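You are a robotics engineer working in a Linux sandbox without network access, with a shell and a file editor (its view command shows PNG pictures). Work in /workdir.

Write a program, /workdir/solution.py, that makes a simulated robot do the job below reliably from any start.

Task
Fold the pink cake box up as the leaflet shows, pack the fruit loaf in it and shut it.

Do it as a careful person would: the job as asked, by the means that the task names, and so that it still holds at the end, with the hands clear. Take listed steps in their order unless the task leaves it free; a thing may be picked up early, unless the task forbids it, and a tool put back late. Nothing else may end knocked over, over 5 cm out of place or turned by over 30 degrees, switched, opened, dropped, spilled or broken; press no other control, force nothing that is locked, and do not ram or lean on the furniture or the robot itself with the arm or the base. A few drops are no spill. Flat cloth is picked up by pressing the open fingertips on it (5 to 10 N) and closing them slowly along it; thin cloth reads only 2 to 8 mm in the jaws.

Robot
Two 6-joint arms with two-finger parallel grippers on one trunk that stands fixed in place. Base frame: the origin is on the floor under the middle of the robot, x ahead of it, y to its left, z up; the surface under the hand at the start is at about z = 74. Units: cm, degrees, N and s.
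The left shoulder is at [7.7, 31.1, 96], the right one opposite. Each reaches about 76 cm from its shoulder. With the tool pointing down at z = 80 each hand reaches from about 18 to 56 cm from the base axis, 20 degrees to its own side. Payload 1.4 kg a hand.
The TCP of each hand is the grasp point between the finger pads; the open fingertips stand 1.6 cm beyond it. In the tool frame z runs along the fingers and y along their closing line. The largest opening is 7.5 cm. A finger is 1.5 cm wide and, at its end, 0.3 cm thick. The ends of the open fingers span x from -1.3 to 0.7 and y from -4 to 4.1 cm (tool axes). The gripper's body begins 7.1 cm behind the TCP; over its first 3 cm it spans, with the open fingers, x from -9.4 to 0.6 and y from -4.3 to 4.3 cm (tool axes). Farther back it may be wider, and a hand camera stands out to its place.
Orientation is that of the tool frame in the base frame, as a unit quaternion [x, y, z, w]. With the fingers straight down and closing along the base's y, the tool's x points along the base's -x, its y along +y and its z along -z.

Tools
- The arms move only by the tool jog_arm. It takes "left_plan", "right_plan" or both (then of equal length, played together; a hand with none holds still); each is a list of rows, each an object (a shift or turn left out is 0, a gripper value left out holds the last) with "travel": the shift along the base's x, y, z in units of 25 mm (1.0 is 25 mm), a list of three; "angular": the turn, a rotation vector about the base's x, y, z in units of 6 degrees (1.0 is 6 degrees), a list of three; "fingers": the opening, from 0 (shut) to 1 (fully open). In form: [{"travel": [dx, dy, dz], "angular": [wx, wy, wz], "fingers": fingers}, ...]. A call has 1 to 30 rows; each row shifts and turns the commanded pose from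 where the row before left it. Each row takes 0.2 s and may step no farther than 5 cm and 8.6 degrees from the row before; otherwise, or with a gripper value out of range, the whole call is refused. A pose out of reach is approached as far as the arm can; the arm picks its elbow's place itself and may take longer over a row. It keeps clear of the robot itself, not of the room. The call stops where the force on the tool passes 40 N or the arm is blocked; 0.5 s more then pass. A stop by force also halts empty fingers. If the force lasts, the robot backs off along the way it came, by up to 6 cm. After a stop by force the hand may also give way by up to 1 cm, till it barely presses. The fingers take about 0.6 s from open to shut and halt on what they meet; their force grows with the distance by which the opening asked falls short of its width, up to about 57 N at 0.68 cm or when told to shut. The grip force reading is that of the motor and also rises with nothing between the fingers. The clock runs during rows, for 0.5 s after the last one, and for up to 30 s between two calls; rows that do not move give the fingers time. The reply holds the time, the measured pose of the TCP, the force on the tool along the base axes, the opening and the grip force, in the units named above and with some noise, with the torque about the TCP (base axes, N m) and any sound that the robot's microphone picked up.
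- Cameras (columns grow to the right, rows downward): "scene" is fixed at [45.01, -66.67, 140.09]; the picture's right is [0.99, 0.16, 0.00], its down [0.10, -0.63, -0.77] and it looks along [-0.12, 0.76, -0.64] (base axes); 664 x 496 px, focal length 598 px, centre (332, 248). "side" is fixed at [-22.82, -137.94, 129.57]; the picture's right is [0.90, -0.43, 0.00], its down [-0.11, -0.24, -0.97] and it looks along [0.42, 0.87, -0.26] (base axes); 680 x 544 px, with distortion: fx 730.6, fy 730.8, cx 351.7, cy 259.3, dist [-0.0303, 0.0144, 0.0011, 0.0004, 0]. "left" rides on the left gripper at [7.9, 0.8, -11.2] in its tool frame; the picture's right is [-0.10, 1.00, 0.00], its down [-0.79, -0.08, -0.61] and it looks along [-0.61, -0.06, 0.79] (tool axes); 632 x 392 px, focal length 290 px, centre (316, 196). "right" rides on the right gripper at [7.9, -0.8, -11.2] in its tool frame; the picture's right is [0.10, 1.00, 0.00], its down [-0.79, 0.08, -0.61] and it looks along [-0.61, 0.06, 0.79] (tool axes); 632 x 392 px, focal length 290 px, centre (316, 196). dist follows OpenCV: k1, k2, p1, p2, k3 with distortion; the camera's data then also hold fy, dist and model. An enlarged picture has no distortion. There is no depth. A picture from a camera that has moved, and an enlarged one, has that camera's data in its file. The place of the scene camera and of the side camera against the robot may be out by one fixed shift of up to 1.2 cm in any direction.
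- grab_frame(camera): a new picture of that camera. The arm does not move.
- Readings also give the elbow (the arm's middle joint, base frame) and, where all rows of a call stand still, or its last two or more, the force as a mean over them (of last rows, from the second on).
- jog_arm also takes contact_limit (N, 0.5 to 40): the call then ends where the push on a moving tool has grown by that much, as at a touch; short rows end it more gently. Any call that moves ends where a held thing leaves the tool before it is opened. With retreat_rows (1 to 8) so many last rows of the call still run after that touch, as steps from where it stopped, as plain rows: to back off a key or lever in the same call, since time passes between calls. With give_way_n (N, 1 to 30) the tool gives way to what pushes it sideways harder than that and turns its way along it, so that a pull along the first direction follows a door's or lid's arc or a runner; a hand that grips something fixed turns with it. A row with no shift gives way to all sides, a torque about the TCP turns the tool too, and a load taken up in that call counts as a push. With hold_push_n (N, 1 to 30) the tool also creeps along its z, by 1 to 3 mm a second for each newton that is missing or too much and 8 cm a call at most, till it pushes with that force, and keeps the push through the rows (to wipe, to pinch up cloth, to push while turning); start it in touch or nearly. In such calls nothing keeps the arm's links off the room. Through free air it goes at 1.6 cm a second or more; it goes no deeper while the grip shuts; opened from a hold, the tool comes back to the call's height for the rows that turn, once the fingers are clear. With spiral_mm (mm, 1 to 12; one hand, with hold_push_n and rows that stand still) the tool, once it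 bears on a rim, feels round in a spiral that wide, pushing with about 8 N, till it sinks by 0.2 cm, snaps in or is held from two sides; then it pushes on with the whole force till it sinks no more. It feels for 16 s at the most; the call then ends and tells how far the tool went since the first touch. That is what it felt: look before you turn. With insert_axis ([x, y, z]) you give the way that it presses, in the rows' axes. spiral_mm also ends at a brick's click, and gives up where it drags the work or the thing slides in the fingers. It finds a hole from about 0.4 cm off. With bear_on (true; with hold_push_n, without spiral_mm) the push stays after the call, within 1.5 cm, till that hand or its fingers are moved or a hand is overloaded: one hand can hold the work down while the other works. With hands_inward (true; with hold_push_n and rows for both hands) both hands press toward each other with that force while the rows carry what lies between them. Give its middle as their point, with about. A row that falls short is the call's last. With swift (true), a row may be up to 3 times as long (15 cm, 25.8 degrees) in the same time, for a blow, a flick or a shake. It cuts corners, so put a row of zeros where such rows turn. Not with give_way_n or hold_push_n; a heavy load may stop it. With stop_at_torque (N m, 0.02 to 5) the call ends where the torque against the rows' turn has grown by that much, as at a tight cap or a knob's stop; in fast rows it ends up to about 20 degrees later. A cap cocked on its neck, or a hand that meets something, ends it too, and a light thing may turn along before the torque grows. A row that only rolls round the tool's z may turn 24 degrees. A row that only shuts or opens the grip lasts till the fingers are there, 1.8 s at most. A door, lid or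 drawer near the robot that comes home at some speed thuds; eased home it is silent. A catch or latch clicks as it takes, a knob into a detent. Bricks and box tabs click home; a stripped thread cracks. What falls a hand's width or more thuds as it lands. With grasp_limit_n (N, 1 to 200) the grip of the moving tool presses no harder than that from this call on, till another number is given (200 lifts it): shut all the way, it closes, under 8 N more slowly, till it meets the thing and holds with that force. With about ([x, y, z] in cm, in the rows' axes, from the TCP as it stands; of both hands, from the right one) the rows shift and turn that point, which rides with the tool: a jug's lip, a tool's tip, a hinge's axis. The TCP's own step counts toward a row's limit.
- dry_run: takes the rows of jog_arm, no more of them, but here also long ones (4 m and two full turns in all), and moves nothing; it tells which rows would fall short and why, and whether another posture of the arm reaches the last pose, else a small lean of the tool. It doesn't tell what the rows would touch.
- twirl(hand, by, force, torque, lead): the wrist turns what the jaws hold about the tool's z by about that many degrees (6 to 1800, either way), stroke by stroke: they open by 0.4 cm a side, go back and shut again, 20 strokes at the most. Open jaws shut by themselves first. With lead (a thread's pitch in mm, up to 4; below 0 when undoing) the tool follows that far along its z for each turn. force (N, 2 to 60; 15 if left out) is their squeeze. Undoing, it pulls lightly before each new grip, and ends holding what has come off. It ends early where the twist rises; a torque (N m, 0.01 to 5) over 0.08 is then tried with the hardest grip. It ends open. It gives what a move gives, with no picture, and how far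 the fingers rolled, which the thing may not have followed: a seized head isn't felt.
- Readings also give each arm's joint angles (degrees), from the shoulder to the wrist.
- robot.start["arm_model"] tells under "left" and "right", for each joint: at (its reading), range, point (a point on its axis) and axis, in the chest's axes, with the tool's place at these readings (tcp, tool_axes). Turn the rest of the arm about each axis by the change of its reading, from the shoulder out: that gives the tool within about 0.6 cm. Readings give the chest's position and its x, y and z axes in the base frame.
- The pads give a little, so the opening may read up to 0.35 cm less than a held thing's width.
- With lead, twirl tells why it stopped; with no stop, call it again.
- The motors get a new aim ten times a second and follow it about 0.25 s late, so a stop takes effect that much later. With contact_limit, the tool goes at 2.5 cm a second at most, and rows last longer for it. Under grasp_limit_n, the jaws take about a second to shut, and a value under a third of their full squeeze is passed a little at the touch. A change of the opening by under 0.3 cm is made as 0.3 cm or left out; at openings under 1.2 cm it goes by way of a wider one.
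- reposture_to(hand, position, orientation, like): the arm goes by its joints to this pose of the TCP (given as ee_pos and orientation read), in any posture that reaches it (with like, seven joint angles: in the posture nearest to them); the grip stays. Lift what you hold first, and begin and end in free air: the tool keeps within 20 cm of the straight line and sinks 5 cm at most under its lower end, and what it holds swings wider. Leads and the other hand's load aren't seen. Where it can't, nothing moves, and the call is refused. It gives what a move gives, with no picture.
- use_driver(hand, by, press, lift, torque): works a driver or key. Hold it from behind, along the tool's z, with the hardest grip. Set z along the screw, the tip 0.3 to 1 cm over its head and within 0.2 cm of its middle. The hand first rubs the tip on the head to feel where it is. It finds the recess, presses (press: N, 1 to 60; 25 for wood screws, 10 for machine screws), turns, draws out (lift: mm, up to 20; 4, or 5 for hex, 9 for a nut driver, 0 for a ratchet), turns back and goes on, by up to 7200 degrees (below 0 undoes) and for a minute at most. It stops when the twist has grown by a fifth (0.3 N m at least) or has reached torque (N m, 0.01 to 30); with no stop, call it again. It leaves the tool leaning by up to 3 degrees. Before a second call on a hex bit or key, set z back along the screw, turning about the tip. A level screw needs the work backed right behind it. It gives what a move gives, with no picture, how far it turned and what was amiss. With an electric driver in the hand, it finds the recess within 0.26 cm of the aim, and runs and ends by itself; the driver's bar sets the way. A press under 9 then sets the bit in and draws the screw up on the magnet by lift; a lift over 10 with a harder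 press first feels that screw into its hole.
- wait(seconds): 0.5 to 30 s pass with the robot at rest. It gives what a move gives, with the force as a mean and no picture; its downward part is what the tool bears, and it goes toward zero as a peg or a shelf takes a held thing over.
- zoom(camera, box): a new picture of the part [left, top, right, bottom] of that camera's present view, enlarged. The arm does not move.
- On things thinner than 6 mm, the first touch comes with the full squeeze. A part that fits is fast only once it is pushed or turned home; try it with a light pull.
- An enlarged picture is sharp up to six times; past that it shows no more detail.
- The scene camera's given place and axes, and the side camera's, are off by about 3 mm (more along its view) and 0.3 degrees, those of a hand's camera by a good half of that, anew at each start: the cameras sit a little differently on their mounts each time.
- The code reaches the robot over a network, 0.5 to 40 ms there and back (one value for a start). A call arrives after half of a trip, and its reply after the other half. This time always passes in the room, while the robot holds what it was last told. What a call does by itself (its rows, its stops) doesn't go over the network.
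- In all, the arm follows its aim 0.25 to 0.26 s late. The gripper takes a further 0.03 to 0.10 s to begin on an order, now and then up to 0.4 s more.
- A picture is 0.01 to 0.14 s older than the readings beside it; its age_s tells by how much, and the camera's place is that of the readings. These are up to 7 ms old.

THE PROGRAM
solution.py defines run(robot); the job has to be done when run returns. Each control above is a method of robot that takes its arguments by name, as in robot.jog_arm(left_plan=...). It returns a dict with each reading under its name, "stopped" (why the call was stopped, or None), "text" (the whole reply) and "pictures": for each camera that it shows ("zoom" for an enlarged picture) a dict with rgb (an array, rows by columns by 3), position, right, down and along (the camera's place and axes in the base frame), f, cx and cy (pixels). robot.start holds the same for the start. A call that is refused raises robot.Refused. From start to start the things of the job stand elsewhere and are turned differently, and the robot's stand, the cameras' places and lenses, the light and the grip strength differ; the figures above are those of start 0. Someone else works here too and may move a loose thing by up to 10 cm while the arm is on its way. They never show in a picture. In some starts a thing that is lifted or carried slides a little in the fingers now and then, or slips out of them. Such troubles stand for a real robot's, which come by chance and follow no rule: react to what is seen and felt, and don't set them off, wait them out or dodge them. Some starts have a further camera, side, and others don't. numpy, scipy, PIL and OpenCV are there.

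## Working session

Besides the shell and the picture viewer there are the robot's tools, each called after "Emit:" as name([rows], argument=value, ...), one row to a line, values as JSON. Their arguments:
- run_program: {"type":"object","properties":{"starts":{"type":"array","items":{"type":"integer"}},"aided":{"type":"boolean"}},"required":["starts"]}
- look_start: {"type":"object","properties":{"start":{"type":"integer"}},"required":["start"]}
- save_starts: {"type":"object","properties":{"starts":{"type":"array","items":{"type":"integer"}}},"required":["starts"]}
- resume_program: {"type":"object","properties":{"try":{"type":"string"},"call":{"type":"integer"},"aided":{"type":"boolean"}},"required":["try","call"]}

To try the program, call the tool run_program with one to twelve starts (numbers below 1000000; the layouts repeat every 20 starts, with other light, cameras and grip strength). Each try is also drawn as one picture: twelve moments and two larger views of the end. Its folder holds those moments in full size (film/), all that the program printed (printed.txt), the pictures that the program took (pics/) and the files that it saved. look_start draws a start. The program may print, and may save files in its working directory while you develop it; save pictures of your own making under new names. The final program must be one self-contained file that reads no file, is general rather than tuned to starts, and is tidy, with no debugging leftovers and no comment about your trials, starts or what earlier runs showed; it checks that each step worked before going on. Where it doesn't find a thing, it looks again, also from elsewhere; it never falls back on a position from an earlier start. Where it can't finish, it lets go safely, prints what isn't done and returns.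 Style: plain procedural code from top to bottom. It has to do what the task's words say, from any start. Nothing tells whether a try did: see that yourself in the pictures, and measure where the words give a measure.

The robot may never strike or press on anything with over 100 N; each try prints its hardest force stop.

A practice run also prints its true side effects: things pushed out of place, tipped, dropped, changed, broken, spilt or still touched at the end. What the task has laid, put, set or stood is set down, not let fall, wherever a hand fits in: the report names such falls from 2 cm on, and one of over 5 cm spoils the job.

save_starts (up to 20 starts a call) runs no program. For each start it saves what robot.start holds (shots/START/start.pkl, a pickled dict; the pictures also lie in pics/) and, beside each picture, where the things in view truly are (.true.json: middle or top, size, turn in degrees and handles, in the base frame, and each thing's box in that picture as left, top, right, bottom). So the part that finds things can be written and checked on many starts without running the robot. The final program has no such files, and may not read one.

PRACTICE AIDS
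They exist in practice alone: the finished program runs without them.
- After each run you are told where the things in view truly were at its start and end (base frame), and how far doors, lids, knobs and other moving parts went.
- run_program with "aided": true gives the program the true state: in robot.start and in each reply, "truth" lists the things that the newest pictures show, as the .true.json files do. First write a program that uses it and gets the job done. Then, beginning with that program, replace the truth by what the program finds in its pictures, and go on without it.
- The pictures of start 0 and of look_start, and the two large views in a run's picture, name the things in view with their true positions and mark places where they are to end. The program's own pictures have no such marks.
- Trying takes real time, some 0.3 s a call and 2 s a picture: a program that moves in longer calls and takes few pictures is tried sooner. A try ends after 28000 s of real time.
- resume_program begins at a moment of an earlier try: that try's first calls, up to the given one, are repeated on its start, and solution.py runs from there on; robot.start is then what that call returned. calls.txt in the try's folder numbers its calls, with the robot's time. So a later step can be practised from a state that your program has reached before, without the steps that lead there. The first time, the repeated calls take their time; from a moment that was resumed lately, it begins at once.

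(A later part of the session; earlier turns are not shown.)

```bash
cd /workdir; sed -n 1,330p src/task.py
```

```text
# ---------------------------------------------------------------- handling the box

DOWN = np.array([0.0, 0.0, -1.0])
FOR_SIDES, FOR_FRONT, FOR_BACK, FOR_WINGS, FOR_LID = (39.5, 0, -90), (38, -3, 0), (42, -4, -3), (47, -10, 17), (39, -3, -15)


def other(hand):
    return HANDS[hand == 'left']


def named(part, s):
    return part + ('R' if s > 0 else 'L')


def cos(deg):
    return np.cos(np.radians(deg))


def sin(deg):
    return np.sin(np.radians(deg))


def require(fact, trouble):
    if not fact:
        raise Failed(trouble)


def opening(hand):
    return S['reading'][hand + '_width']


def swing(hand, x, y):
    """The azimuth from the hand's shoulder to a place."""
    foot = S['arm'][hand]['point'][0]
    return np.degrees(np.arctan2(y - foot[1], x - foot[0]))


def sided(s, point, facing, lean=0.0, toward=0.0, **options):
    """hand_at for the box's right side (s = 1), or its mirror image for the left (s = -1)."""
    if s < 0:
        point, facing, toward = np.array(point, float) * [-1, 1, 1], 180 - facing, 180 - toward
    return hand_at(point, facing, lean, toward, **options)


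def over(x, y, z, facing=180.0, lean=0.0, toward=0.0):
    """hand_at in the base frame."""
    return hand_at([x, y, z], facing, lean, toward, frame=pose(p=[0, 0, TABLE + CARD / 2]))


def aside(hand):
    return over(32, 24 if hand == 'left' else -28, 15)


def pinch_card(hand, what):
    grip(4, **{hand: 0})
    require(opening(hand) > 0.08, 'the fingers missed ' + what)


def press(hand, T, force):
    """Holds the card down with the shut fingertips."""
    move({hand: raised(T, 0.6)}, 6, free=True)
    move({hand: [T, T]}, 3, push={hand: [0 * DOWN, force * DOWN]})


def let_go(hand, dz):
    T = S['aim'][hand]
    move({hand: [T, raised(T, dz)]}, 8)
    loosen((0.3, 1))


def is_at(place, slack=1.0):
    return np.linalg.norm(S['x'][:2] - place[:2]) < slack and abs(wrap(S['x'][2] - place[2])) < 3 * slack


def find_box(views=()):
    """Looks for the box from above, with all cameras, and from other places if it isn't seen."""
    if views and locate_box(views):
        return
    for x, y, z in ((np.clip(S['x'][0], 33, 42), np.clip(S['x'][1], -6, 12), 17), (36, 4, 23), (34, 14, 20), (40, -6, 20)):
        travel({'left': over(x, y + 12, z), 'right': over(x, y - 12, z)}, z)
        if locate_box([grab(name) for name in S['robot'].start['pictures']]):
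            return
    raise Failed('the box is not to be seen')


def drag(tracks, force=13.0):
    """Presses shut fingertips on the card and draws it along: {hand: points on the table}."""
    travel({h: over(*t[0], 2) for h, t in tracks.items()}, 9, width={h: 0 for h in tracks})
    move({h: [over(*t[0], CARD)] * 2 for h, t in tracks.items()}, 3, push={h: [0 * DOWN, force * DOWN] for h in tracks})
    pushes = {}
    for h, t in tracks.items():
        d = np.diff(t, axis=0)
        pull = np.c_[0.56 * d / np.maximum(np.linalg.norm(d, axis=1), 0.05)[:, None], -np.ones(len(d))] * force
        pushes[h] = np.vstack([pull[0], pull])
    move({h: [over(*p, CARD) for p in t] for h, t in tracks.items()}, 7, push=pushes)
    move({h: [S['aim'][h], S['aim'][h], raised(S['aim'][h], 4)] for h in tracks}, 8,
         push={h: [force / 2 * DOWN, 0 * DOWN, 0 * DOWN] for h in tracks})


def place_blank():
    """Drags the flat blank to where both hands can work on it, turning it where it is clear of the things around."""
    middle = np.array([0, 3.0, 0])
    for attempt in range(12):
        if is_at(FOR_SIDES, 1 + 0.1 * attempt):
            return
        centre, here, yaw = S['x'][:2].copy(), apply(box(), middle)[:2], S['x'][2]
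        spin = wrap(FOR_SIDES[2] - yaw)
        there = apply(box_frame(*FOR_SIDES), middle)[:2] if abs(spin) < 35 else np.array([38.0, 3] if spin > 0 else [37.0, -1])
        if np.linalg.norm(centre - [38, 1]) > 8:
            hand = 'left' if centre[1] > 0 else 'right'
            shift, spin = [38, np.clip(centre[1], -3, 3)] - centre, 0.0
            there, start = here + shift, centre + [np.clip(31 - centre[0], 0, 6), 0]
            travel({other(hand): aside(other(hand))})
            drag({hand: np.linspace(start, start + shift / 0.9, 5)})
        else:
            spin = np.clip(spin, -50, 50)
            lead, steps = np.radians(spin / 0.8), np.linspace(0, 1, 7)[:, None]
            spokes = (centre - here) @ [1, 1j] + np.array([10.5j, -10.5j]) * np.exp(-0.5j * lead)
            drag({h: here + steps * (there - here) / 0.85 + (spoke * np.exp(1j * lead * steps)).view(float)
                  for h, spoke in zip(HANDS, spokes)})
        S['x'][:3] = *(there - turn([0, 0, 1], yaw + spin)[:2, :2] @ middle[:2]), yaw + spin
        find_box()
    raise Failed('the blank does not come to the working place')


def slide_held(hand, *stops):
    """Slides the gripped box through places (x, y, yaw) on the table."""
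    hold = np.linalg.inv(box()) @ S['aim'][hand]
    stops = np.vstack([[*S['x'][:2], stops[0][2] + wrap(S['x'][2] - stops[0][2])], stops])
    move({hand: [box_frame(*p) @ hold for a, b in zip(stops, stops[1:]) for p in np.linspace(a, b, 5)[1:]]}, 8, free=True)
    settle(hand)
    S['x'][:3] = stops[-1]
    loosen((0.6, 3))


def carry_by_side(s, *stops):
    """Takes the box by the top of a side and slides it through places."""
    hand = 'right' if s > 0 else 'left'

    def at(z):
        return sided(s, [7.65 + 4.5 * cos(angle(named('side', s))), -2, z], -90)
    travel({hand: at(8), other(hand): aside(other(hand))}, 9, width={hand: 3})
    look(hand)
    move({hand: [at(7.5), at(3.8)]}, 6, free=True)
    pinch_card(hand, 'the side')
    slide_held(hand, *stops)
    grip(**{hand: 3})
    move({hand: at(9)}, 8, free=True)
    look(hand)


def on_wall(z):
    return hand_at([-2.6, -4.75, z], 180)


def hold_front(place=None):
    """Grips the finished front wall with the right hand and brings the box to a place."""
    if not 0.6 < opening('right') < 1.2 or S['width']['right'] > 0:
        travel({'right': on_wall(8)}, 8, width={'right': 3})
        look('right')
        move({'right': [on_wall(7.5), on_wall(3.4)]}, 6, free=True)
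        settle('right')
        grip(4, right=0)
        require(0.6 < opening('right') < 1.2, 'the fingers missed the front wall')
    if place and not is_at(place):
        travel({'left': aside('left')}, 18)
        slide_held('right', place)
        look('right')


def leave_front():
    grip(right=3)
    move({'right': [on_wall(8), hand_at([-2.6, -21, 12], 180)]}, 12, free=True)


# ---------------------------------------------------------------- the leaflet's steps

def edge_pose(E, x, z, facing):
    """The pose in which an open finger's pad bears on a flat panel's edge, x from the crease E, and that point of the hand."""
    ref = TIP + [0, 2 * np.sign(hand_at([0, 0, 0], facing, frame=E)[:3, 1] @ E[:3, 0]), 0]
    return hand_at([x, 0, z], facing, 12, 0, ref, E), ref


def lift_edge(hand, crease, length, facing, spot, force):
    """Breaks a flat panel's crease (x, y, the panel's azimuth): a pad bears on its cut edge and carries it up,
    while the other hand holds the card down at the pose spot(z)."""
    holder = other(hand)

    def frame():
        return box() @ pose(turn([0, 0, 1], crease[2]), [*crease[:2], 0])

    def at(x, z):
        return edge_pose(frame(), x, z, facing)[0]
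    travel({holder: spot(7), hand: at(length + 0.65, 7)}, 8, width={holder: 0, hand: 4})
    look('left', 'right')
    move({holder: spot(2), hand: at(length + 0.65, 2)}, 8, free=True)
    press(holder, spot(0.25), force + 5)
    out, ref, held = frame()[:3, 0], edge_pose(frame(), 0, 0, facing)[1], S['push'][holder]
    move({hand: [at(length + 0.65, 0)] * 2}, 3, push={hand: [0 * DOWN, 4 * DOWN]}, ref=ref)
    move({hand: at(length, 0), holder: S['aim'][holder]}, 1,
         push={hand: 3 * DOWN - force * out, holder: held + force / 2.2 * out}, ref=ref)
    path, forces = [], []
    for a in np.linspace(0, 66, 12)[1:]:
        along, normal = cos(a) * out - sin(a) * DOWN, -sin(a) * out - cos(a) * DOWN
        path.append(at(length * cos(a) + 0.1 * sin(a), CARD / 2 + length * sin(a) - 0.1 * cos(a)))
        forces.append(-np.interp(a, [24, 66], [force, 9]) * along + 3 * min(1, a / 14) * normal)
    move({hand: path}, 3, push={hand: forces}, ref=ref)
    move({hand: [at(length, length), at(length + 1.8, 4.7)], holder: [S['aim'][holder]] * 2}, push={holder: held}, ref=ref)


def survey(**ranges):
    travel({'right': sided(1, [12, -4, 14], -85), 'left': sided(-1, [12, -4, 14], -85)})
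    look('left', 'right', **ranges)


def ready_for_sides():
    standing = [s for s in (1, -1) if angle(named('side', s)) > 70]
    if not is_at(FOR_SIDES, 2.2):
        carry_by_side(standing[0], FOR_SIDES) if standing else place_blank()


def fold_side(s):
    """Lifts a side, pushes it well past upright and holds it there, so that it springs back to upright."""
    name, hand = named('side', s), 'right' if s > 0 else 'left'
    holder = other(hand)

    def spot(z):
        return sided(s, [-4, -1, z], -90, 12, 180)

    def at(x, z):
        return sided(s, [x, -2.5, z], -90, 40, 0)
    ready_for_sides()
    if angle(name) < 14:
        lift_edge(hand, (7.65 * s, -2, 90 - 90 * s), 5.3, -90 * s, spot, 17)
    else:
        travel({holder: spot(2), hand: at(15, 4)}, 8, width={holder: 0, hand: 0})
        press(holder, spot(0.25), 22)
    move({hand: [at(15, 4), at(14.5, 0.8)]}, width={hand: 0}, free=True)
    move({hand: at(11.5, 0.8)}, 5)
    arc = [at(7.65 + 4 * cos(a), CARD / 2 + 4 * sin(a)) for a in np.linspace(20, 158, 11)]
    move({hand: arc}, 7)
    wait(12)
    move({hand: arc[:4:-1] + [at(10.5, 6.5)]}, 8)
    expect(8, **{name: 85})
    let_go(holder, 6)
    survey(**{name: (0, 110)})
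    require(angle(name) > 76, 'the side stays at %.0f degrees' % angle(name))


def fold_front_ear(s):
    """Takes a front ear by its top and turns it in, past square, as it springs back."""
    name, hand = named('fear', s), 'right' if s > 0 else 'left'
    holder, now = other(hand), max(angle(name), 0)

    def at(a, z=3.4, place=None):
        place = a if place is None else place
        return sided(s, [7.65 - 3.7 * sin(place), -4.82 - 3.7 * cos(place), z], 90 - a, 25, 90 - a)

    def spot(z):
        return sided(s, [-3.9, 6.8, z], -112, 13, 175)
    ready_for_sides()
    first = max(now, next((a for a in range(30, 70, 3) if reaches(hand, at(a - 3, 8, 0), at(a - 3, 3.4, a))), 70))
    travel({holder: spot(7), hand: at(first, 7.5, now)}, 8, width={holder: 0, hand: 7.5})
    look('left', 'right')
    move({holder: spot(2), hand: at(first, 7, now)}, 8, free=True)
    press(holder, spot(0.25), 16)
    move({hand: at(first, place=now)}, 6, free=True)
    move({hand: at(first)}, 3, width={hand: 1.5})
    pinch_card(hand, 'the ear')
    move({hand: [at(a) for a in np.linspace(first, 150, 11)[1:]]}, 5)
    wait(8)
    move({hand: [at(a) for a in np.linspace(150, 90, 6)[1:]]}, 6)
    grip(**{hand: 2})
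    expect(6, **{name: 88})
    move({hand: at(90, 8)}, 8)
    let_go(holder, 6)
    survey(**{name: (0, 110)})
    require(angle(name) > 74, 'the ear stays at %.0f degrees' % angle(name))


def turn_to_front():
    if not is_at(FOR_FRONT, 2):
        carry_by_side(1, *[p for p in ((35, -5, -80), (33, -5, -30)) if p[2] > wrap(S['x'][2])], FOR_FRONT)
    require(is_at(FOR_FRONT, 2), 'the box slipped in the fingers')


def pusher(y, z, width=0.0, lean=40.0):
    """The pose in which the inner fingertip is at this place before the front wall, the hand leaning outward."""
    return hand_at([-2.6, y, z], 180, lean, -90, TIP + [0, width / 2, 0])


def raise_front():
    """Lifts the inner wall by its edge, grips it and draws the front wall up by it."""
    def at(front, a, r, width=0.0):
        place = [-2.6, -5.15 - 5.75 * cos(front) - r * cos(a), CARD / 2 + 5.75 * sin(front) + r * sin(a)]
        return hand_at(place, 180, 90 - max(a, 58), -90, TIP - [0, width / 2, 0])
    turn_to_front()
    lift_edge('right', (-4.1, -11.13, -90), 5.42, -90, lambda z: hand_at([-2.6, 0, z], 180, 20, 100), 20)
    move({'right': [at(0, 30, 9, 4), at(0, 4, 7.5, 4)]}, 8, free=True)
    move({'right': [at(0, 8, 4.2, 4), at(0, 30, 3.6, 4), at(0, 55, 3.3, 3), at(0, 68, 3.2, 1), at(0, 68, 3.2)]}, 4,
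         width={'right': [4, 4, 3, 1, 0]}, push={'right': 2 * box()[:3, 1]})
    pinch_card('right', 'the inner wall')
    move({'right': [at(front, 68, 3.2) for front in np.linspace(0, 72, 7)[1:]]}, 5)
    wait(3)
    move({'right': at(40, 58, 3.2)}, 5)
    grip(right=3)
    move({'right': [at(40, 58, 7.5), pusher(-18, 8), pusher(-17, 4)]}, width={'right': [3, 0, 0]}, free=True)
    expect(6, front=35, inner=15)


def roll_front():
    """Pushes the front wall upright, then rolls the inner wall over with one finger while the other backs the wall."""
    def roll(a, top, r, lean, force):
        y = -5.15 + 0.68 * sin(top) + r * sin(a) - CARD / 2 * cos(a)
        z = 5.44 + 0.68 * cos(top) + r * cos(a) + CARD / 2 * sin(a)
        width = (y + 5.3) / cos(lean) + np.interp(a, [90, 135], [1, 0])
        move({'right': pusher(y, z, width, lean)}, 2, width={'right': width},
             push={'right': force * box()[:3, :3] @ [0, max(0, cos(a)), -sin(a)]})
        expect(4, front=90, top=top, inner=a - top)

    def spot(z):
        return hand_at([-3, 2.9, z], 180, 35, 95)
    let_go('left', 1.5)
    move({'left': spot(1.5)}, 6, free=True)
    press('left', spot(0.25), 18)
    move({'right': [pusher(-5.15 - r * cos(a), r * sin(a)) for a, r in ((28, 7.8), (50, 7.6), (70, 7.5), (91, 7.5))]}, 6)
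    for step in ((35, 15, 1.5, 40, 9), (60, 38, 1.5, 35, 11), (90, 65, 1.6, 22, 11)):
        roll(*step)
```

```bash
cd /workdir; sed -n 331,669p src/task.py
```

```text
    let_go('left', 1)
    move({'left': [hand_at([-3, 7, 7], 180, 33, 95), hand_at([-3, 16, 10], 180)]}, free=True)
    for step in ((105, 80, 1.7, 14, 11), (120, 88, 1.9, 8, 10), (135, 88, 2.5, 4, 8), (150, 88, 3.2, 0, 8),
                 (150, 88, 4.3, 0, 5), (155, 88, 5.3, 0, 5)):
        roll(*step)
    move({'right': pusher(-3.3, 0.3, 3.0, 0)}, 2, width={'right': 3.0}, push={'right': 6 * DOWN})


def lock_front():
    """Squeezes the double wall, then presses on its top, till both tabs have clicked into their slots."""
    for _ in range(4):
        move({'right': on_wall(1.3)}, 2, width={'right': 2.0})
        for width in (1.0, 0, 3):
            grip(5, right=width)
        expect(3, front=90, top=80, inner=100, sideL=89, sideR=89, fearL=90, fearR=90)
        loosen((0.5, 2))
        move({'right': [on_wall(7.5), on_wall(7.5)]}, 6, width={'right': [3, 0]}, free=True)
        look('right')
        press('right', on_wall(5.7), 20)
        move({'right': [on_wall(5.7), on_wall(7.5), on_wall(7.5)]}, 8, width={'right': [0, 0, 3]})
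        if S['clicks'] >= 2:
            expect(1, front=90, top=89, inner=91)
            return
        move({'right': on_wall(0.3)}, 6, free=True)
    raise Failed('the tabs do not click into their slots')


def fold_front():
    raise_front()
    roll_front()
    lock_front()


def fold_back_ear(s):
    """Pushes a back ear round with the left fingertips, well past square."""
    name, path, push = named('bear', s), [], []
    hold_front(FOR_BACK)
    now = angle(name)
    for a in np.linspace(max(now, 0) - 25, 143 if now < 40 else 155, 10):
        along, normal = np.array([-sin(a), cos(a)]), np.array([cos(a), sin(a)])
        p = np.array([7.65, 4.82]) + np.interp(a, [0, 150], [4.3, 3.2]) * along + [1.5, 0.5] * normal
        path.append(hand_at([s * p[0], p[1], 3.8], 180, 52, 100))
        push.append(box()[:3, :2] @ (-normal * [s, 1]) * 3.5 * (a > now))
    travel({'left': path[0]}, 7.5, width={'left': 0})
    move({'left': path}, 6, push={'left': push})
    wait(8)
    move({'left': path[:2:-1] + [raised(path[3], 4)]}, 8)
    expect(6, **{name: 88})
    look('right', **{name: (0, 120)})
    require(angle(name) > 78, 'the ear stays at %.0f degrees' % angle(name))


def raise_back():
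    """Tips the tray up by its front wall, so that the left hand gets under the lid and can push the back wall upright."""
    def tipped(deg):
        return box() @ hinge([0, -5.29, -CARD / 2], [1, 0, 0], deg)

    def behind(tip_by, a, r):
        return hand_at(apply(np.linalg.inv(box()) @ tipped(tip_by), [-1, 5.15 + r * cos(a), r * sin(a)]), 180, 55, 100)
    hold_front(FOR_BACK)
    hold = np.linalg.inv(box()) @ S['aim']['right']
    travel({'left': hand_at([-1, 27, 8], 180, 55, 100)}, 9, width={'left': 0})
    move({'right': [tipped(t) @ hold for t in (0, 10, 20, 30, 38)]}, 8, free=True)
    steps = ((38, -22, 19), (38, -8, 16), (28, 14, 16), (14, 36, 15.5), (0, 60, 14), (0, 75, 11), (0, 88, 9), (0, 97, 9))
    move({'right': [tipped(t) @ hold for t, _, _ in steps], 'left': [behind(*step) for step in steps]}, 8)
    wait(8)
    move({'left': [behind(0, 70, 11), behind(0, 40, 15), behind(0, 25, 20)]}, 8)
    grip(right=3)
    move({'right': on_wall(8)}, 8, free=True)
    expect(5, back=47)
    loosen((0.5, 2), lid=2)
    travel({'left': hand_at([0, 21, 19], 175, 25, 120)}, 19)
    look('left', 'right', back=(0, 70))
    require(angle('back') > 32, 'the back wall stays at %.0f degrees' % angle('back'))


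def fold_wing(s):
    """Grips a wing's front edge and rolls it far over, so that it springs back to square."""
    name = named('wing', s)

    def at(back, wing, y=16.3):
        F = panel_frames(box(), {'back': back, 'lid': angle('lid'), name: wing})[name]
        return hand_at([3.3, 0, CARD / 2], 180, 5, 0, frame=F @ pose([[s, 0, 0], [0, 0, 1], [0, -s, 0]], [7.22 * s, y, 0]))
    hold_front(FOR_WINGS)
    first, last = max(angle(name), 12), 158 if angle(name) < 40 else 164
    travel({'left': at(angle('back'), first, 23)}, 20, width={'left': 5})
    look('left', 'right')
    back = angle('back')
    move({'left': [at(back, first, 23), at(back, first)]}, 6, free=True)
    pinch_card('left', 'the wing')
    move({'left': [at(back - 3, a) for a in np.linspace(first, last, 14)[1:]]}, 6)
    wait(8)
    move({'left': [at(back - 3, a) for a in np.linspace(last, 92, 6)[1:]]}, 6)
    grip(left=3)
    move({'left': at(back - 3, 92, 24)}, 8, free=True)
    expect(5, **{name: 92})
    loosen((0.3, 1), back=3)
    look('left', 'right', **{name: (0, 110)})
    require(angle(name) > 85, 'the wing stays at %.0f degrees' % angle(name))


def fold_flap():
    """Grips the flap and folds it just past square: it has to keep its spring, which holds the lid shut."""
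    def at(back, flap, r=1.3):
        F = panel_frames(box(), {'back': back, 'lid': angle('lid'), 'flap': flap})['flap']
        return hand_at([-1, 0, r + CARD / 2], 180, 12, 180, frame=F @ pose(turn([1, 0, 0], -90), [0, 19.8, 0]))
    hold_front(FOR_LID)
    first = max(angle('flap'), 8)
    travel({'left': at(angle('back'), first, 6.5)}, 18, width={'left': 4})
    look('left', 'right')
    back = angle('back')
    move({'left': [at(back, first, 6.5), at(back, first)]}, 6, free=True)
    pinch_card('left', 'the flap')
    leave_front()
    move({'left': [at(*p) for p in np.linspace((back, first), (24, 108), 10)[1:]]}, 6)
    wait(8)
    move({'left': [at(*p) for p in np.linspace((24, 108), (back, 63), 5)[1:]]}, 6)
    grip(left=3)
    move({'left': at(back, 63, 7)}, 8, free=True)
    expect(5, flap=62)
    loosen((1, 3), back=3)
    travel({'left': hand_at([3, 21, 20], 170, 25, 120), 'right': on_wall(10)}, 10)
    look('left', 'right', flap=(0, 90))
    require(angle('flap') > 48, 'the flap stays at %.0f degrees' % angle('flap'))


def lid_frame(lid):
    """The lid's frame when it has turned so far from lying flat open: the back wall rises first."""
    return panel_frames(box(), {'back': min(lid, 90), 'lid': max(lid - 90, 0)})['lid']


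def on_lid(F, y, z, slant, finger):
    """The left hand's pose with one fingertip at a place in the lid's frame F, the fingers slanting against the lid."""
    ref = TIP + [0.6, finger, 0]
    return hand_at([-1.4, y, z], 180, 90 + slant, 90, ref, F) @ hinge(ref, [0, 1, 0], -20)


def on_flap(F, flap, r, slant, gap):
    """The left hand's pose and opening with one fingertip on the flap, r from its crease, and the other a gap off the lid."""
    z = CARD / 2 * (1 - cos(flap)) + r * sin(flap)
    width = z / cos(slant) + gap
    return on_lid(F, 19.8 + r * cos(flap) + CARD / 2 * sin(flap), z, slant, -width / 2), width


def shut_lid():
    """Takes the corner of lid and flap between the open fingers, bends the flap in, brings it down inside the front wall
    and presses the lid home."""
    def bring(lid, flap, r, slant, gap, force):
        T, width = on_flap(lid_frame(lid), flap, r, slant, gap)
        along = min(lid, 118)
        move({'left': T}, 4, width={'left': width}, push={'left': box()[:3, 1:3] @ [-force * cos(along), -force * sin(along)]})
        if lid > 130:
            settle('left', within=0.2)
        expect(5, back=min(lid, 88), lid=max(lid - 88, 0), flap=flap)
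    hold_front(FOR_LID)
    T, width = on_flap(frames()['lid'], angle('flap') - 45, 4.2, 22, 3)
    travel({'left': T}, 18, width={'left': width})
    look('left', 'right')
    T, width = on_flap(frames()['lid'], angle('flap') - 4, 3.1, 24, 2.5)
    move({'left': T}, 4, width={'left': width}, free=True)
    for step in ((56, 78, 3.1, 26, 2, 1.7), (66, 92, 3.1, 30, 0.8, 3), (75, 98, 3.1, 32, 0.3, 3.3)):
        bring(*step)
    leave_front()
    travel({'right': over(36, -32, 14)}, 12)
    for step in ((92, 100, 3.1, 32, 0, 3.5), (107, 100, 3.1, 33, 0, 3.5), (122, 102, 3.1, 35, 0, 3.5),
                 (140, 114, 3.0, 40, 0, 3.3), (149, 125, 2.9, 42, 0, 3.2), (158, 124, 2.9, 46, 0, 3.2)):
        bring(*step)
    path = [on_lid(lid_frame(lid), 15.3, 0, slant, 2.9) for lid, slant in ((161, 66), (163, 85), (172, 94), (182, 104))]
    move({'left': path}, 3, width={'left': 5.8}, push={'left': np.outer([3, 3.5, 6, 10], DOWN)}, ref=TIP + [0.6, 2.9, 0])
    wait(8)
    let_go('left', 9)
    expect(3, back=88, lid=92, flap=88)
    loosen((0.6, 2))
    travel({'left': hand_at([0, 16, 15], 175, 15, 100), 'right': hand_at([0, -12, 13], 180)}, 13)
    look('left', 'right', lid=(40, 96))
    require(angle('back') + angle('lid') > 172, 'the lid does not stay shut')


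# ---------------------------------------------------------------- the loaf

PARKING = (50.0, -25.5)


def find_loaf():
    """Where the loaf lies (x, y, yaw), by the camera that shows it best; the hands look about for it if none does."""
    for x, y in ((None, None), (40, -18), (36, -2), (36, -32), (46, -24)):
        if x:
            travel({'right': over(x, y, 19), 'left': aside('left')}, 19)
        seen = [see_loaf(grab(name)) for name in S['robot'].start['pictures'] if name != 'left' or x]
        seen = min(filter(None, seen), key=lambda s: s[3], default=None)
        if seen and seen[3] < 5:
            return seen[:3]
    raise Failed('the loaf is not to be seen')


def loaf_frame(x, y, yaw, z=0.0):
    return pose(turn([0, 0, 1], yaw), [x, y, TABLE + CARD / 2 + z])


def take_loaf(x, y, yaw):
    """Goes over the loaf, looking till it lies still between the open fingers, and grips it lightly across its middle.
    Returns where it lies and the hand's pose in that frame."""
    for _ in range(6):
        home = swing('right', x, y) + 180
        yaw = home + (yaw - home + 90) % 180 - 90
        holds = [hand_at([0.6, 0, 0.8 + 0.03 * lean], 0, lean, home - yaw, frame=pose(p=[0, 0, CARD / 2])) for lean in range(0, 40, 5)]
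        hold = next((H for H in holds if reaches('right', *(loaf_frame(x, y, yaw, z) @ H for z in (0, 9)))), holds[-1])
        travel({'right': loaf_frame(x, y, yaw, 7) @ hold}, 8.5, width={'right': 7.5})
        settle('right')
        seen = see_loaf(grab('right')) or (*find_loaf(), 9)
        spin = (seen[2] - yaw + 90) % 180 - 90
        moved = np.hypot(seen[0] - x, seen[1] - y) + abs(spin) / 10
        x, y, yaw = seen[0], seen[1], yaw + spin
        if moved < 1.5 and seen[3] < 3:
            break
    else:
        raise Failed('the loaf is not seen clearly')
    move({'right': [loaf_frame(x, y, yaw, z) @ hold for z in (4, 0)]}, 6, free=True)
    settle('right')
    grip(9, right=0, grasp_limit_n=3.5)
    holding_loaf()
    return (x, y, yaw), hold


def holding_loaf():
    S['loaded'] = 3 < opening('right') < 5.8
    require(S['loaded'], 'the loaf is not in the fingers')


def put_loaf(T, width):
    holding_loaf()
    move({'right': T}, 5, free=True)
    grip(4, right=width, grasp_limit_n=200)
    S['loaded'] = False
    move({'right': raised(T, 8)}, 7, free=True)


def park_loaf():
    """Sets the loaf down at the far right, clear of the folding."""
    place = find_loaf()
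    if np.hypot(place[0] - PARKING[0], place[1] - PARKING[1]) < 2.5:
        return
    (x, y, yaw), hold = take_loaf(*place)
    upright = hold[2, 2] < -0.999
    goal = (*PARKING, 180 if upright else yaw + swing('right', *PARKING) - swing('right', x, y))
    move({'right': [loaf_frame(x, y, yaw, 1.3) @ hold, loaf_frame(*goal, 1.3) @ hold]}, 8, free=True)
    put_loaf(loaf_frame(*goal, 0.1) @ hold, 7.5)
    seen = see_loaf(grab('right'))
    require(seen and np.hypot(seen[0] - PARKING[0], seen[1] - PARKING[1]) < 3, 'the loaf is not where it was put')


def loaf_is_in():
    travel({'right': hand_at([0, 0, 9.5], 180)}, 9, width={'right': 7.5})
    seen = see_loaf(look('right')[0], CARD)
    if not seen:
        return False
    x, y, _ = apply(np.linalg.inv(box()), [*seen[:2], TABLE])
    return abs(x) < 2.3 and abs(y) < 2.2 and seen[3] < 4


def pack_loaf():
    def inside(z):
        return loaf_frame(*apply(box(), [0, 0.1, 0])[:2], S['x'][2] + 180, z) @ hold
    travel({'left': aside('left')}, 19)
    (x, y, yaw), hold = take_loaf(*find_loaf())
    near = loaf_frame(*apply(box(), [1, -11.5, 0])[:2], S['x'][2] + 180, 1.5) @ hold
    move({'right': [loaf_frame(x, y, yaw, 1.5) @ hold, near]}, 8, free=True)
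    holding_loaf()
    move({'right': [raised(near, 5.5), inside(7)]}, 8, free=True)
    settle('right')
    put_loaf(inside(0.4), 5.7)
    require(loaf_is_in(), 'the loaf does not lie in the box')


# ---------------------------------------------------------------- the job

def clear_hands():
    """Sets down what is carried, opens the fingers and draws both hands back."""
    for hand in HANDS:
        take_over(hand)
    if S['loaded']:
        drop = max(0.0, apply(tool('right'), TIP)[2] - TABLE - 1.2)
        attempt(move, {'right': raised(S['aim']['right'], -drop)}, 3, contact_limit=10)
        S['loaded'] = False
    attempt(grip, 4, grasp_limit_n=200, **{h: min(opening(h) + 2, 7.5) for h in HANDS})
    for hand in HANDS:
        for shift in (-3 * S['aim'][hand][:3, 2], -3 * S['aim'][hand][:3, 2], -4 * DOWN, -4 * DOWN):
            if apply(S['aim'][hand], TIP)[2] < TABLE + 17:
                attempt(move, {hand: pose(p=shift) @ S['aim'][hand]}, 8)


def attempt(action, *arguments, **options):
    """Does an action; returns what went wrong, or None."""
    try:
        action(*arguments, **options)
    except (Failed, S['robot'].Refused) as trouble:
        return str(trouble) or 'the robot refused'


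def begin():
    pictures = S['robot'].start['pictures']
    for hand in HANDS:
        calibrate_mount(hand, pictures[hand])
    find_box([view_of(name, pic) for name, pic in pictures.items()])
    for hand in HANDS:
        S['aim'][hand] = tool(hand)


STEPS = [('find the blank', begin), ('put the loaf aside', park_loaf), ('place the blank', place_blank),
         ('fold the right side up', fold_side, 1), ('fold the left side up', fold_side, -1),
         ('turn the right front ear in', fold_front_ear, 1), ('turn the left front ear in', fold_front_ear, -1),
         ('fold and lock the front wall', fold_front),
         ('turn the left back ear in', fold_back_ear, -1), ('turn the right back ear in', fold_back_ear, 1),
         ('fold the back wall up', raise_back),
         ('fold the left wing in', fold_wing, -1), ('fold the right wing in', fold_wing, 1), ('fold the flap in', fold_flap),
         ('pack the loaf', pack_loaf), ('shut the lid', shut_lid)]


def do_step(action, *arguments):
    """Does a step, with a fresh look and a new try when it goes wrong. Returns the last trouble, or None."""
    trouble = attempt(action, *arguments)
    for _ in range(4):
        if not trouble:
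            break
        clear_hands()
        trouble = attempt(find_box) or attempt(action, *arguments)
    return trouble


def run(robot):
    start_estimate()
    start_motion(robot)
    for k, (what, *step) in enumerate(STEPS):
        trouble = do_step(*step)
        if trouble:
            clear_hands()
            print('Could not %s: %s. Not done: %s.' % (what, trouble, ', '.join(s[0] for s in STEPS[k:])))
            return
    print('The box is folded, packed and shut.')
```

```bash
cd /workdir; cat src/dev.py tools/dbg.py tools/base.py tools/m.py tools/mock.py tools/opt.py show.sh; cat src/exp_close.py
```

```text
# ---- dev helpers
import pickle, time
np.set_printoptions(precision=2, suppress=True, linewidth=200)
NAMES={'front wall':'front','wall top':'top','inner wall':'inner','back wall':'back','lid':'lid','lid flap':'flap','right side':'sideR','left side':'sideL','right lid wing':'wingR','left lid wing':'wingL','right front ear':'fearR','left front ear':'fearL','right back ear':'bearR','left back ear':'bearL'}
def true_angles(r=None):
    r=r or S['reading']
    return {NAMES[t['name'][14:]]:t['now'] for t in r.get('truth',[]) if t['name'][14:] in NAMES}
def true_box(r=None):
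    r=r or S['reading']
    for t in r.get('truth',[]):
        if t['name']=='pink cake box': return t
def say(tag,*hands):
    r=S['reading']; b=true_box()
    s='%s t%.0f '%(tag,r['clock'])+' '.join('%s %.0f'%(k,v) for k,v in sorted(true_angles().items()) if abs(v)>0.7)
    if b: s+=' | box %s %s tilt %s'%(b['centre'],b['yaw'],b['tilt'])
    for t in r.get('truth',[]):
        if t['name']=='fruit loaf' and 'loaf' in tag: s+=' | loaf %s %s tilt %s'%(t['centre'],t['yaw'],t['tilt'])
    for h in hands:
        A=S['aim'][h];T=tool(h)
        s+=' | %s tip %s off %s rot %.1f F %s w %.2f'%(h[0],tip(h),(apply(T,TIP)-apply(A,TIP))@box()[:3,:3],np.linalg.norm(rotvec(T[:3,:3]@A[:3,:3].T)),np.array(r[h+'_force'])@box()[:3,:3],r[h+'_width'])
    print(s)
SN=[0]
def snap(tag,*names,radius=15):
    for n in names:
        v=grab(n,box()[:3,3]+[0,0,3],radius); keep(tag+'_'+n,v)
def keep(tag,v,overlay=False):
    SN[0]+=1
    im=draw(v,box(),dict(zip(CREASES,S['x'][3:17])),1) if overlay else v['pic']['rgb']
    cv2.imwrite('s%02d_%s.jpg'%(SN[0],tag),im[:,:,::-1])
def dump(name='state.pkl'):
    pickle.dump({k:v for k,v in S.items() if k!='robot'},open(name,'wb'))
def begin(robot):
    start_estimate(); start_motion(robot)
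    for h in HANDS: calibrate_mount(h,robot.start['pictures'][h])
    B=truth_box(robot.start['truth']); S['x'][:3]=B[0,3],B[1,3],np.degrees(np.arctan2(B[1,0],B[0,0]))
    S['P'][:3,:3]=np.diag([0.05,0.05,0.1])**2
    vs=[view_of(h,robot.start['pictures'][h]) for h in HANDS]
    S['x'],S['P']=fit(vs,S['x'],(40,30,20,12,8,5,3,3))
    for h in HANDS: S['aim'][h]=tool(h)
LOG=[]
class Counted:
    def __init__(s,robot,n=0): s._r=robot; s.n=n; s.start=robot.start; s.Refused=robot.Refused
    def __getattr__(s,k):
        f=getattr(s._r,k)
        def g(**kw):
            s.n+=1
            r=f(**kw)
            for l in r['text'].split('\n'):
                if k in('jog_arm','wait') and not l.startswith(('left_','right_','clock','chest','left joints','right joints','truth','[','{',' ')): print('  NOTE',s.n,l[:160])
            return r
        return g
def checkpoint(name):
    S['calls']=S['robot'].n; S['start']=S['robot'].start
    dump('cp_%s.pkl'%name); print('CHECKPOINT',name,'call',S['calls'])
def restore(robot,path):
    S.update(pickle.load(open(path,'rb'))); robot.n=S['calls']; robot.start=S['start']; S['robot']=robot
def run(robot):
    import contextlib
    with open('log.txt','w') as f, contextlib.redirect_stdout(f):
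        try: main(Counted(robot))
        except Exception:
            import traceback; print(traceback.format_exc()[-900:])
MOCK=False
def sync(tag,force=True):
    b=true_box(); t=true_angles()
    s='  est %s: box %s'%(tag,S['x'][:3]-[b['centre'][0],b['centre'][1],b['yaw']] if b else None)
    sd=np.sqrt(np.diag(S['P']))
    s+=' '+' '.join('%s %.0f/%.0f'%(k,angle(k),v) for k,v in sorted(t.items()) if abs(angle(k)-v)>2.5)
    print(s)
    if force: expect(2,**{k:v for k,v in t.items() if abs(angle(k)-v)>4})
def draw(view,B,angles,scale=1.5):
    im=cv2.resize(view['pic']['rgb'],None,fx=scale,fy=scale,interpolation=cv2.INTER_CUBIC)
    hid=cv2.resize(view['hidden'].astype(np.uint8),im.shape[1::-1])>0
    im[hid,2]=np.minimum(im[hid,2].astype(int)+50,255)
    R,t,ok=match_outline(view,panel_frames(B,angles),3)
    for r,o in zip(R,ok):
        cv2.circle(im,tuple(np.round(((r[4:6]+0.5)*scale-0.5)*4).astype(int)),5,(0,255,0) if o else (0,80,255),-1,cv2.LINE_AA,2)
    return im
def truth_box(things):
    T={t['name']:t for t in things}
    b=T['pink cake box']; a=np.radians(b['yaw'])
    K={'back wall':(0,7.81),'front wall':(0,-7.81),'inner wall':(0,-13.77),'lid':(0,15.12),'lid flap':(0,21.95),'left side':(-10.31,0),'right side':(10.31,0),'left back ear':(-10.3,7.76),'right back ear':(10.3,7.76),'left front ear':(-10.3,-7.76),'right front ear':(10.3,-7.76),'left lid wing':(-9,15.35),'right lid wing':(9,15.35),'wall top':(0,-10.8)}
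    P=[(0,0)];Q=[b['centre'][:2]]
    for k,v in K.items():
        if 'pink cake box '+k in T: P.append(v);Q.append(T['pink cake box '+k]['centre'][:2])
    P=np.array(P)@[1,1j];Q=np.array(Q)@[1,1j]
    a=np.angle(((Q-Q.mean())*np.conj(P-P.mean())).sum()); c=Q.mean()-np.exp(1j*a)*P.mean()
    return box_frame(c.real,c.imag,np.degrees(a))
import sys,pickle,json,glob,time
for f in ('src/kin.py','src/model.py','src/see.py','src/est.py','src/move.py','src/dev.py','tools/dbg.py'): exec(open('/workdir/'+f).read())
sys.path.insert(0,'/workdir/tools');from mont import mont
exec(open('/workdir/tools/base.py').read())
import os
exec(open('/workdir/src/task.py').read()); exec(open('/workdir/src/find.py').read()); exec(open('/workdir/src/loaf.py').read()); exec(open('/workdir/tools/mock.py').read()); exec(open('/workdir/src/exp2.py').read())
M['draw']=os.environ.get('D','').split(',')
mock_start(*[float(a) for a in sys.argv[1:4]] or (37,0,-90))
main(None)
# offline kinematic stand-in: exec after tools/base.py and task files
from scipy.spatial import ConvexHull
def boxpts(x,y,z): return np.array([(a,b,c) for a in x for b in y for c in z],float)
def hand_parts(h,w):
    P={}
    for s in (1,-1):
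        lev=lambda z,x0,t: boxpts([x0,0.6],[s*w/2,s*(w/2+t)],[z])
        P['f%+d'%s]=np.vstack([lev(1.6,-0.85,0.3),lev(-2.4,-5.6,1.5)])
        P['u%+d'%s]=np.vstack([lev(-2.4,-5.6,1.5),lev(-3.7,-9.4,2.0),lev(-6.3,-9.4,2.3)])
    P['rail']=boxpts([-9.4,0.8],[-4.4,4.4],[-8.6,-6.3])
    a=np.arange(8)*np.pi/4
    P['cyl']=np.array([(-4.4+3.1*np.cos(t),3.1*np.sin(t),z) for t in a for z in (-8.6,-17)])
    P['plug']=boxpts([-9.6,-6],[-1.5,1.5],[-12,-8.6])
    y=0.8 if h=='left' else -0.8
    P['boom']=boxpts([-1.5,8],[min(0,y)-0.5,max(0,y)+0.5],[-13,-12]); P['cam']=boxpts([7.2,10.4],[y-1.3,y+1.3],[-14,-10.7])
    return P
def solid(V,step=0.7):
    H=ConvexHull(V); E={tuple(sorted((s[i],s[j]))) for s in H.simplices for i,j in((0,1),(1,2),(0,2))}
    pts=np.vstack([np.linspace(V[i],V[j],int(np.linalg.norm(V[i]-V[j])/step)+2) for i,j in E])
    return np.unique(H.equations.round(5),axis=0),pts
_c={}
def hand_solids(h,w):
    k=(h,round(w*2)/2)
    if k not in _c: _c[k]={n:solid(V) for n,V in hand_parts(*k).items()}
    return _c[k]
PS={n:solid(np.array([(x,y,z) for x,y in p['poly'] for z in (-.14,.14)]),0.5) for n,p in PANELS.items()}
def gap(A,TA,B,TB):
    T=np.linalg.inv(TB)@TA; P=apply(T,A[1]); d=(P@B[0][:,:3].T+B[0][:,3]).max(1).min()
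    if d>4: return d
    P=apply(np.linalg.inv(T),B[1]); return min(d,(P@A[0][:,:3].T+A[0][:,3]).max(1).min())
def caps(h,q):
    T,_,p=forward(S['arm'][h],q,True); wr=apply(T,[-4.4,0,-17])
    return {'upper':(p[1],p[2],4.0),'fore':(p[2],p[3],4.0),'wrist':(p[3],p[4],3.8),'neck':(p[4],wr,3.5)}
M={'tag':'','rep':{},'t':0,'frames':[],'every':2}
def note(k,v,what):
    r=M['rep'].setdefault(M['tag'],{})
    if k not in r or v<r[k][0]: r[k]=(v,what)
def check(q,w,c=''):
    T={h:forward(S['arm'][h],q[h]) for h in HANDS}; H={h:hand_solids(h,w[h]) for h in HANDS}
    W={h:np.vstack([apply(T[h],s[1]) for s in H[h].values()]) for h in HANDS}
    C={h:{n:(np.linspace(a,b,12),r) for n,(a,b,r) in caps(h,q[h]).items()} for h in HANDS}
    if np.linalg.norm(T['left'][:3,3]-T['right'][:3,3])<34:
        note(c+'hands',*min((gap(a,T['left'],b,T['right']),m+'/'+n) for m,a in H['left'].items() for n,b in H['right'].items()))
    for h,o in (HANDS,HANDS[::-1]):
        for n,(P,r) in C[h].items():
            note(c+'arms',np.linalg.norm(P[:,None]-W[o][None,::3],axis=2).min()-r,h[0]+n+'/hand')
            for m,(Q,r2) in C[o].items(): note(c+'arms',np.linalg.norm(P[:,None]-Q[None],axis=2).min()-r-r2,h[0]+n+'/'+m)
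        A=np.vstack([W[h]]+[P-[r,0,0] for n,(P,r) in C[h].items() if n in('wrist','neck')])
        note(c+'ped',np.maximum(A[:,0]-16,np.maximum(A[:,2]-88,82-A[:,2])).min(),h[0])
        if not c: note('table',*min((apply(T[h],s[1])[:,2].min()-74,h[0]+n) for n,s in H[h].items() if n[0]!='f'))
def mock_follow(goals,widths=None,strains=None,free=False,rest=1,**o):
    n=len(next(iter(goals.values()))); widths=widths or {}
    for i in range(n):
        for h in goals:
            q=S['goal'][h]=np.array(goals[h][i]); c=q+(strains[h][i] if strains else 0); rg=S['arm'][h]['range']
            room=np.minimum(c-rg[:,0],rg[:,1]-c); note('limit',room.min(),h[0]+'j%d'%(room.argmin()+1))
            if h in widths: S['width'][h]=widths[h][i]
            S['command'][h]=c
        if i%M['every']==0 or i==n-1:
            check(S['goal'],S['width'])
            if any(np.abs(S['command'][h]-S['goal'][h]).max()>1 for h in HANDS): check(S['command'],S['width'],'C')
    M['t']+=0.2*(n+rest)+0.5
    for h in goals: set_reading(h)
def set_reading(h):
    T=forward(S['arm'][h],S['goal'][h]); r=S['reading']
    r[h+'_ee_pos']=T[:3,3]; r[h+'_orientation']=Rot.from_matrix(T[:3,:3]).as_quat(); r[h+'_width']=S['width'][h]
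    j=np.zeros(7); j[JOINTS]=S['goal'][h]; r[h+'_joint angles']=j
def touching(margin=0.3):
    out=[]
    for h in HANDS:
        T=forward(S['arm'][h],S['goal'][h])
        for n,F in frames().items():
            d,m=min((gap(a,T,PS[n],F),m) for m,a in hand_solids(h,S['width'][h]).items())
            if d<margin: out.append('%s%s/%s %.1f'%(h[0],m,n,d))
    return out
def picture(name,views=((25,-60),(10,0),(89,-90)),size=420,span=44):
    ims=[]
    for el,az in views:
        e=turn([0,0,1],az)@turn([0,1,0],-el); R=box()[:3,:3]@e; c=box()[:3,3]+[0,0,8]
        pr=lambda P:np.int32(np.c_[(P-c)@R[:,1],-(P-c)@R[:,2]]*size/span+size/2)
        im=np.full((size,size,3),255,np.uint8); items=[]
        for n,F in frames().items():
            P=apply(F,np.c_[PANELS[n]['poly'],np.zeros(len(PANELS[n]['poly']))]); items.append((P,(200,170,255)))
        for h,col in zip(HANDS,((200,140,100),(110,180,110))):
            T=forward(S['arm'][h],S['goal'][h]); items+=[(apply(T,V),col) for V in hand_parts(h,S['width'][h]).values()]
            for a,b,r in caps(h,S['goal'][h]).values(): cv2.line(im,*map(tuple,pr(np.array([a,b]))),(225,225,225),int(2*r*size/span))
        for P,col in sorted(items,key=lambda i:(i[0]@R[:,0]).mean()):
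            u=cv2.convexHull(pr(P)); o=im.copy(); cv2.fillPoly(o,[u],col); im=cv2.addWeighted(o,.7,im,.3,0); cv2.polylines(im,[u],True,(40,40,40))
        ims.append(im)
    im=np.hstack(ims); cv2.putText(im,name,(5,15),0,.5,(0,0,0)); M['frames'].append(im); cv2.imwrite('/workdir/v/m.png',np.vstack(M['frames']))
def mock_start(x,y,yaw,n=17):
    st=pickle.load(open('/workdir/shots/%d/start.pkl'%n,'rb'))
    class R: start=st
    start_estimate(); start_motion(R); S['clicks']=2; S['reading']=dict(st); S['x'][:3]=x,y,yaw
def mock_grip(rest=3,**w):
    for h in HANDS:
        if h in w: S['width'][h]=w[h]; set_reading(h)
def mock_say(tag,*a,**k):
    r=M['rep'].pop(M['tag'],{})
    lim={'Chands':4,'Carms':5,'Cped':2.5,'hands':3.5,'arms':5,'ped':3,'table':1,'limit':6}
    print('%-12s t%.0f'%(tag,M['t']),' '.join('%s %.1f %s;'%(k,*v) for k,v in r.items() if v[0]<lim[k]),'|',', '.join(touching()))
    if tag in M.get('draw',()): picture(tag)
follow=mock_follow; grip=mock_grip; say=mock_say
def wait(s): M['t']+=s
def settle(*a,**k): pass
def look(*a,**k): return []
def snap(*a,**k): pass
def checkpoint(*a): pass
def sync(*a,**k): pass
MOCK=True
S_clicks=2
def keep(*a,**k): pass
exec(open('/workdir/tools/base.py').read())
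exec(open('/workdir/src/task.py').read()); exec(open('/workdir/src/find.py').read()); exec(open('/workdir/src/loaf.py').read()); exec(open('/workdir/tools/mock.py').read())
def holder_score(h,T,force,work,skip=('base',),w=0):
    """work: list of (q_true,q_cmd,width,angles) of the other hand"""
    q=posture(h,T)
    if q is None: return -9,'reach'
    c=q+strain(h,q,force,TIP); rg=S['arm'][h]['range']; o=other(h)
    out=[((np.minimum(c-rg[:,0],rg[:,1]-c)-[0,0,6,0,0,0]).min()/2.5,'limit')]
    up=posture(h,raised(T,8))
    if up is None: return -8,'reach up'
    out.append((up[2]/12,'elbow'))
    M['tag']='o'; M['rep'].pop('o',None)
    for qt,qc,wo,ang in work:
        check({h:q,o:qt},{h:w,o:wo}); check({h:c,o:qc},{h:w,o:wo},'C')
        for n,F in panel_frames(box(),ang).items():
            if n not in skip: out.append((3*min(gap(a,T,PS[n],F) for m,a in hand_solids(h,w).items()),n))
    out+=[(v[0],k+v[1]) for k,v in M['rep']['o'].items() if k!='table']
    return min(out)
def search(f,x0,sd,n=150,seed=0):
    rng=np.random.default_rng(seed); x=np.array(x0,float); b=f(x); sd=np.array(sd,float)
    for i in range(n):
        y=x+sd*rng.normal(size=len(x))*(1-0.8*i/n); v=f(y)
        if v[0]>b[0]: x,b=y,v
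    return x,b
def work(h,T,w,ang,force=np.zeros(3),ref=TIP):
    q=posture(h,T); return (q,q+strain(h,q,np.array(force,float),ref),w,ang)
def st(h,T,w=0,F=(0,0,0),ref=TIP,skip=()):
    q=posture(h,T)
    return None if q is None else (q,q+strain(h,q,np.array(F,float),ref),w,T,skip)
def score(states,verbose=False):
    """states: list of (left st, right st, angles); margin over limits"""
    out=[]; M['tag']='o'; M['rep'].pop('o',None); miss=sum((l is None)+(r is None) for l,r,_ in states)
    if miss: return -10-miss,'reach '+str([i for i,(l,r,_) in enumerate(states) if l is None or r is None])
    for l,r,ang in states:
        check({'left':l[0],'right':r[0]},{'left':l[2],'right':r[2]})
        if np.abs(l[0]-l[1]).max()+np.abs(r[0]-r[1]).max()>0.5: check({'left':l[1],'right':r[1]},{'left':l[2],'right':r[2]},'C')
        for h,s in zip(HANDS,(l,r)):
            rg=S['arm'][h]['range']; room=np.minimum(s[1]-rg[:,0],rg[:,1]-s[1])-[0,0,8,0,0,0]
            out.append(((room.min()-6)/4,h[0]+'j%d'%(room.argmin()+1)))
            if ang is not None:
                for n,F in panel_frames(box(),ang).items():
                    if n not in s[4]: out.append((min(gap(a,s[3],PS[n],F) for m,a in hand_solids(h,s[2]).items())*2-0.6,h[0]+n))
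    lim={'Chands':3.5,'Carms':5,'Cped':2.5,'hands':3.5,'arms':5,'ped':3,'table':1}
    out+=[(v[0]-lim[k],k+' '+v[1]) for k,v in M['rep']['o'].items()]
    if verbose:
        d={}
        for v,k in sorted(out): d.setdefault(k,round(float(v),1))
        print(list(d.items())[:7])
    return min(out)
TRAY=dict(sideR=89,sideL=89,fearR=90,fearL=90,front=90,top=90,inner=90)
WALL=('front','top','inner','fearL','fearR','base')
#!/bin/bash
# show.sh [cols] [scale] [glob]
cd /workdir; d=$(ls -d runs/* | tail -1); echo $d; cat $d/log.txt | cut -c1-${W:-220}; ls $d/${3:-s*}.jpg >/dev/null 2>&1 && python3 tools/mont.py v/a.png ${1:-4} ${2:-0.7} $d/${3:-s*}.jpg
def on_flap(lid, flap, r, slant, gap=0.0):
    """The left hand round the corner of lid and flap: its pose and opening with one fingertip on the flap, r from the crease,
    and the other a gap off the lid. The fingers slant against the lid, whose angle is reckoned from lying flat open."""
    F = panel_frames(box(), dict(back=min(lid, 90), lid=max(lid - 90, 0)))['lid']
    z = CARD / 2 * (1 - cos(flap)) + r * sin(flap)
    width = z / cos(slant) + gap
    ref = TIP + [0.6, -width / 2, 0]
    T = hand_at([-1.4, 19.8 + r * cos(flap) + CARD / 2 * sin(flap), z], 180, 90 + slant, 90, ref, F)
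    return T @ hinge(ref, [0, 1, 0], -20), width

def shut_lid():
    L, f = angle('back') + angle('lid'), angle('flap')
    T, width = on_flap(L, f - 45, 4.2, 22, 3)
    travel({'left': T}, 18, width={'left': width})
    say('before', 'left'); snap('before', 'left')
    hold_front()
    def go(lid, flap, r, slant, gap, force, speed=4):
        T, width = on_flap(lid, flap, r, slant, gap)
        push = box()[:3, 1:3] @ (-force * np.array([cos(min(lid, 118)), sin(min(lid, 118))]))
        move({'left': T}, speed, width={'left': width}, push={'left': push})
        if lid > 130:
            say('pre', 'left'); settle('left', within=0.2)
        expect(3, back=min(lid, 90), lid=max(lid - 90, 0), flap=flap); say('go%d/%d' % (lid, flap), 'left')
        if lid > 135: snap('p%d_%d' % (lid,flap), 'side')
    for step in ((L, f - 4, 3.1, 24, 2.5, 0), (56, 78, 3.1, 26, 2, 1.7), (66, 92, 3.1, 30, 0.8, 3), (75, 98, 3.1, 32, 0.3, 3.3)):
        go(*step)
    leave_front()
    travel({'right': over(36, -32, 14)}, 12)
    say('left alone', 'left')
    for step in ((92, 100, 3.1, 32, 0, 3.5), (107, 100, 3.1, 33, 0, 3.5), (122, 102, 3.1, 35, 0, 3.5), (140, 112, 3.0, 40, 0, 3.3), (149, 122, 2.9, 43, 0, 3.2), (158, 122, 2.9, 47, 0, 3.2)):
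        go(*step)
    checkpoint('entered')
    def on_lid(lid, s, slant):
        F = panel_frames(box(), dict(back=90, lid=lid - 90))['lid']
        ref = TIP + [0.6, 7.5 / 2, 0]
        return hand_at([-1.4, 10.46 + s, 0], 180, 90 + slant, 90, ref, F) @ hinge(ref, [0, 1, 0], -20)
    move({'left': on_lid(161, 4.6, 69)}, 4, width={'left': 7.5}, push={'left': 5 * DOWN}, ref=TIP + [0.6, 3.75, 0])
    expect(3, lid=69, flap=100); say('opened', 'left'); snap('opened', 'side')
    move({'left': [on_lid(170, 4.6, 85), on_lid(181, 4.6, 98)]}, 3, push={'left': 10 * DOWN}, ref=TIP + [0.6, 3.75, 0])
    expect(3, lid=90, flap=90); say('down', 'left'); snap('down', 'side')
    checkpoint('down')
    wait(8)
    let_go('left', 9)
    say('off', 'left')
    wait(20)
    say('shut', 'left'); snap('shut', 'side')

def main(robot):
    if MOCK:
        expect(1,sideR=89,sideL=89,fearR=90,fearL=90,front=90,top=90,inner=90,bearL=90,bearR=90,back=43,wingL=92,wingR=92,flap=62); travel({'left':hand_at([3, 21, 20], 170, 25, 120),'right':over(36,-15,12)})
    else:
        restore(robot,'/workdir/runs/055_start17/cp_packed.pkl')
    shut_lid()
```

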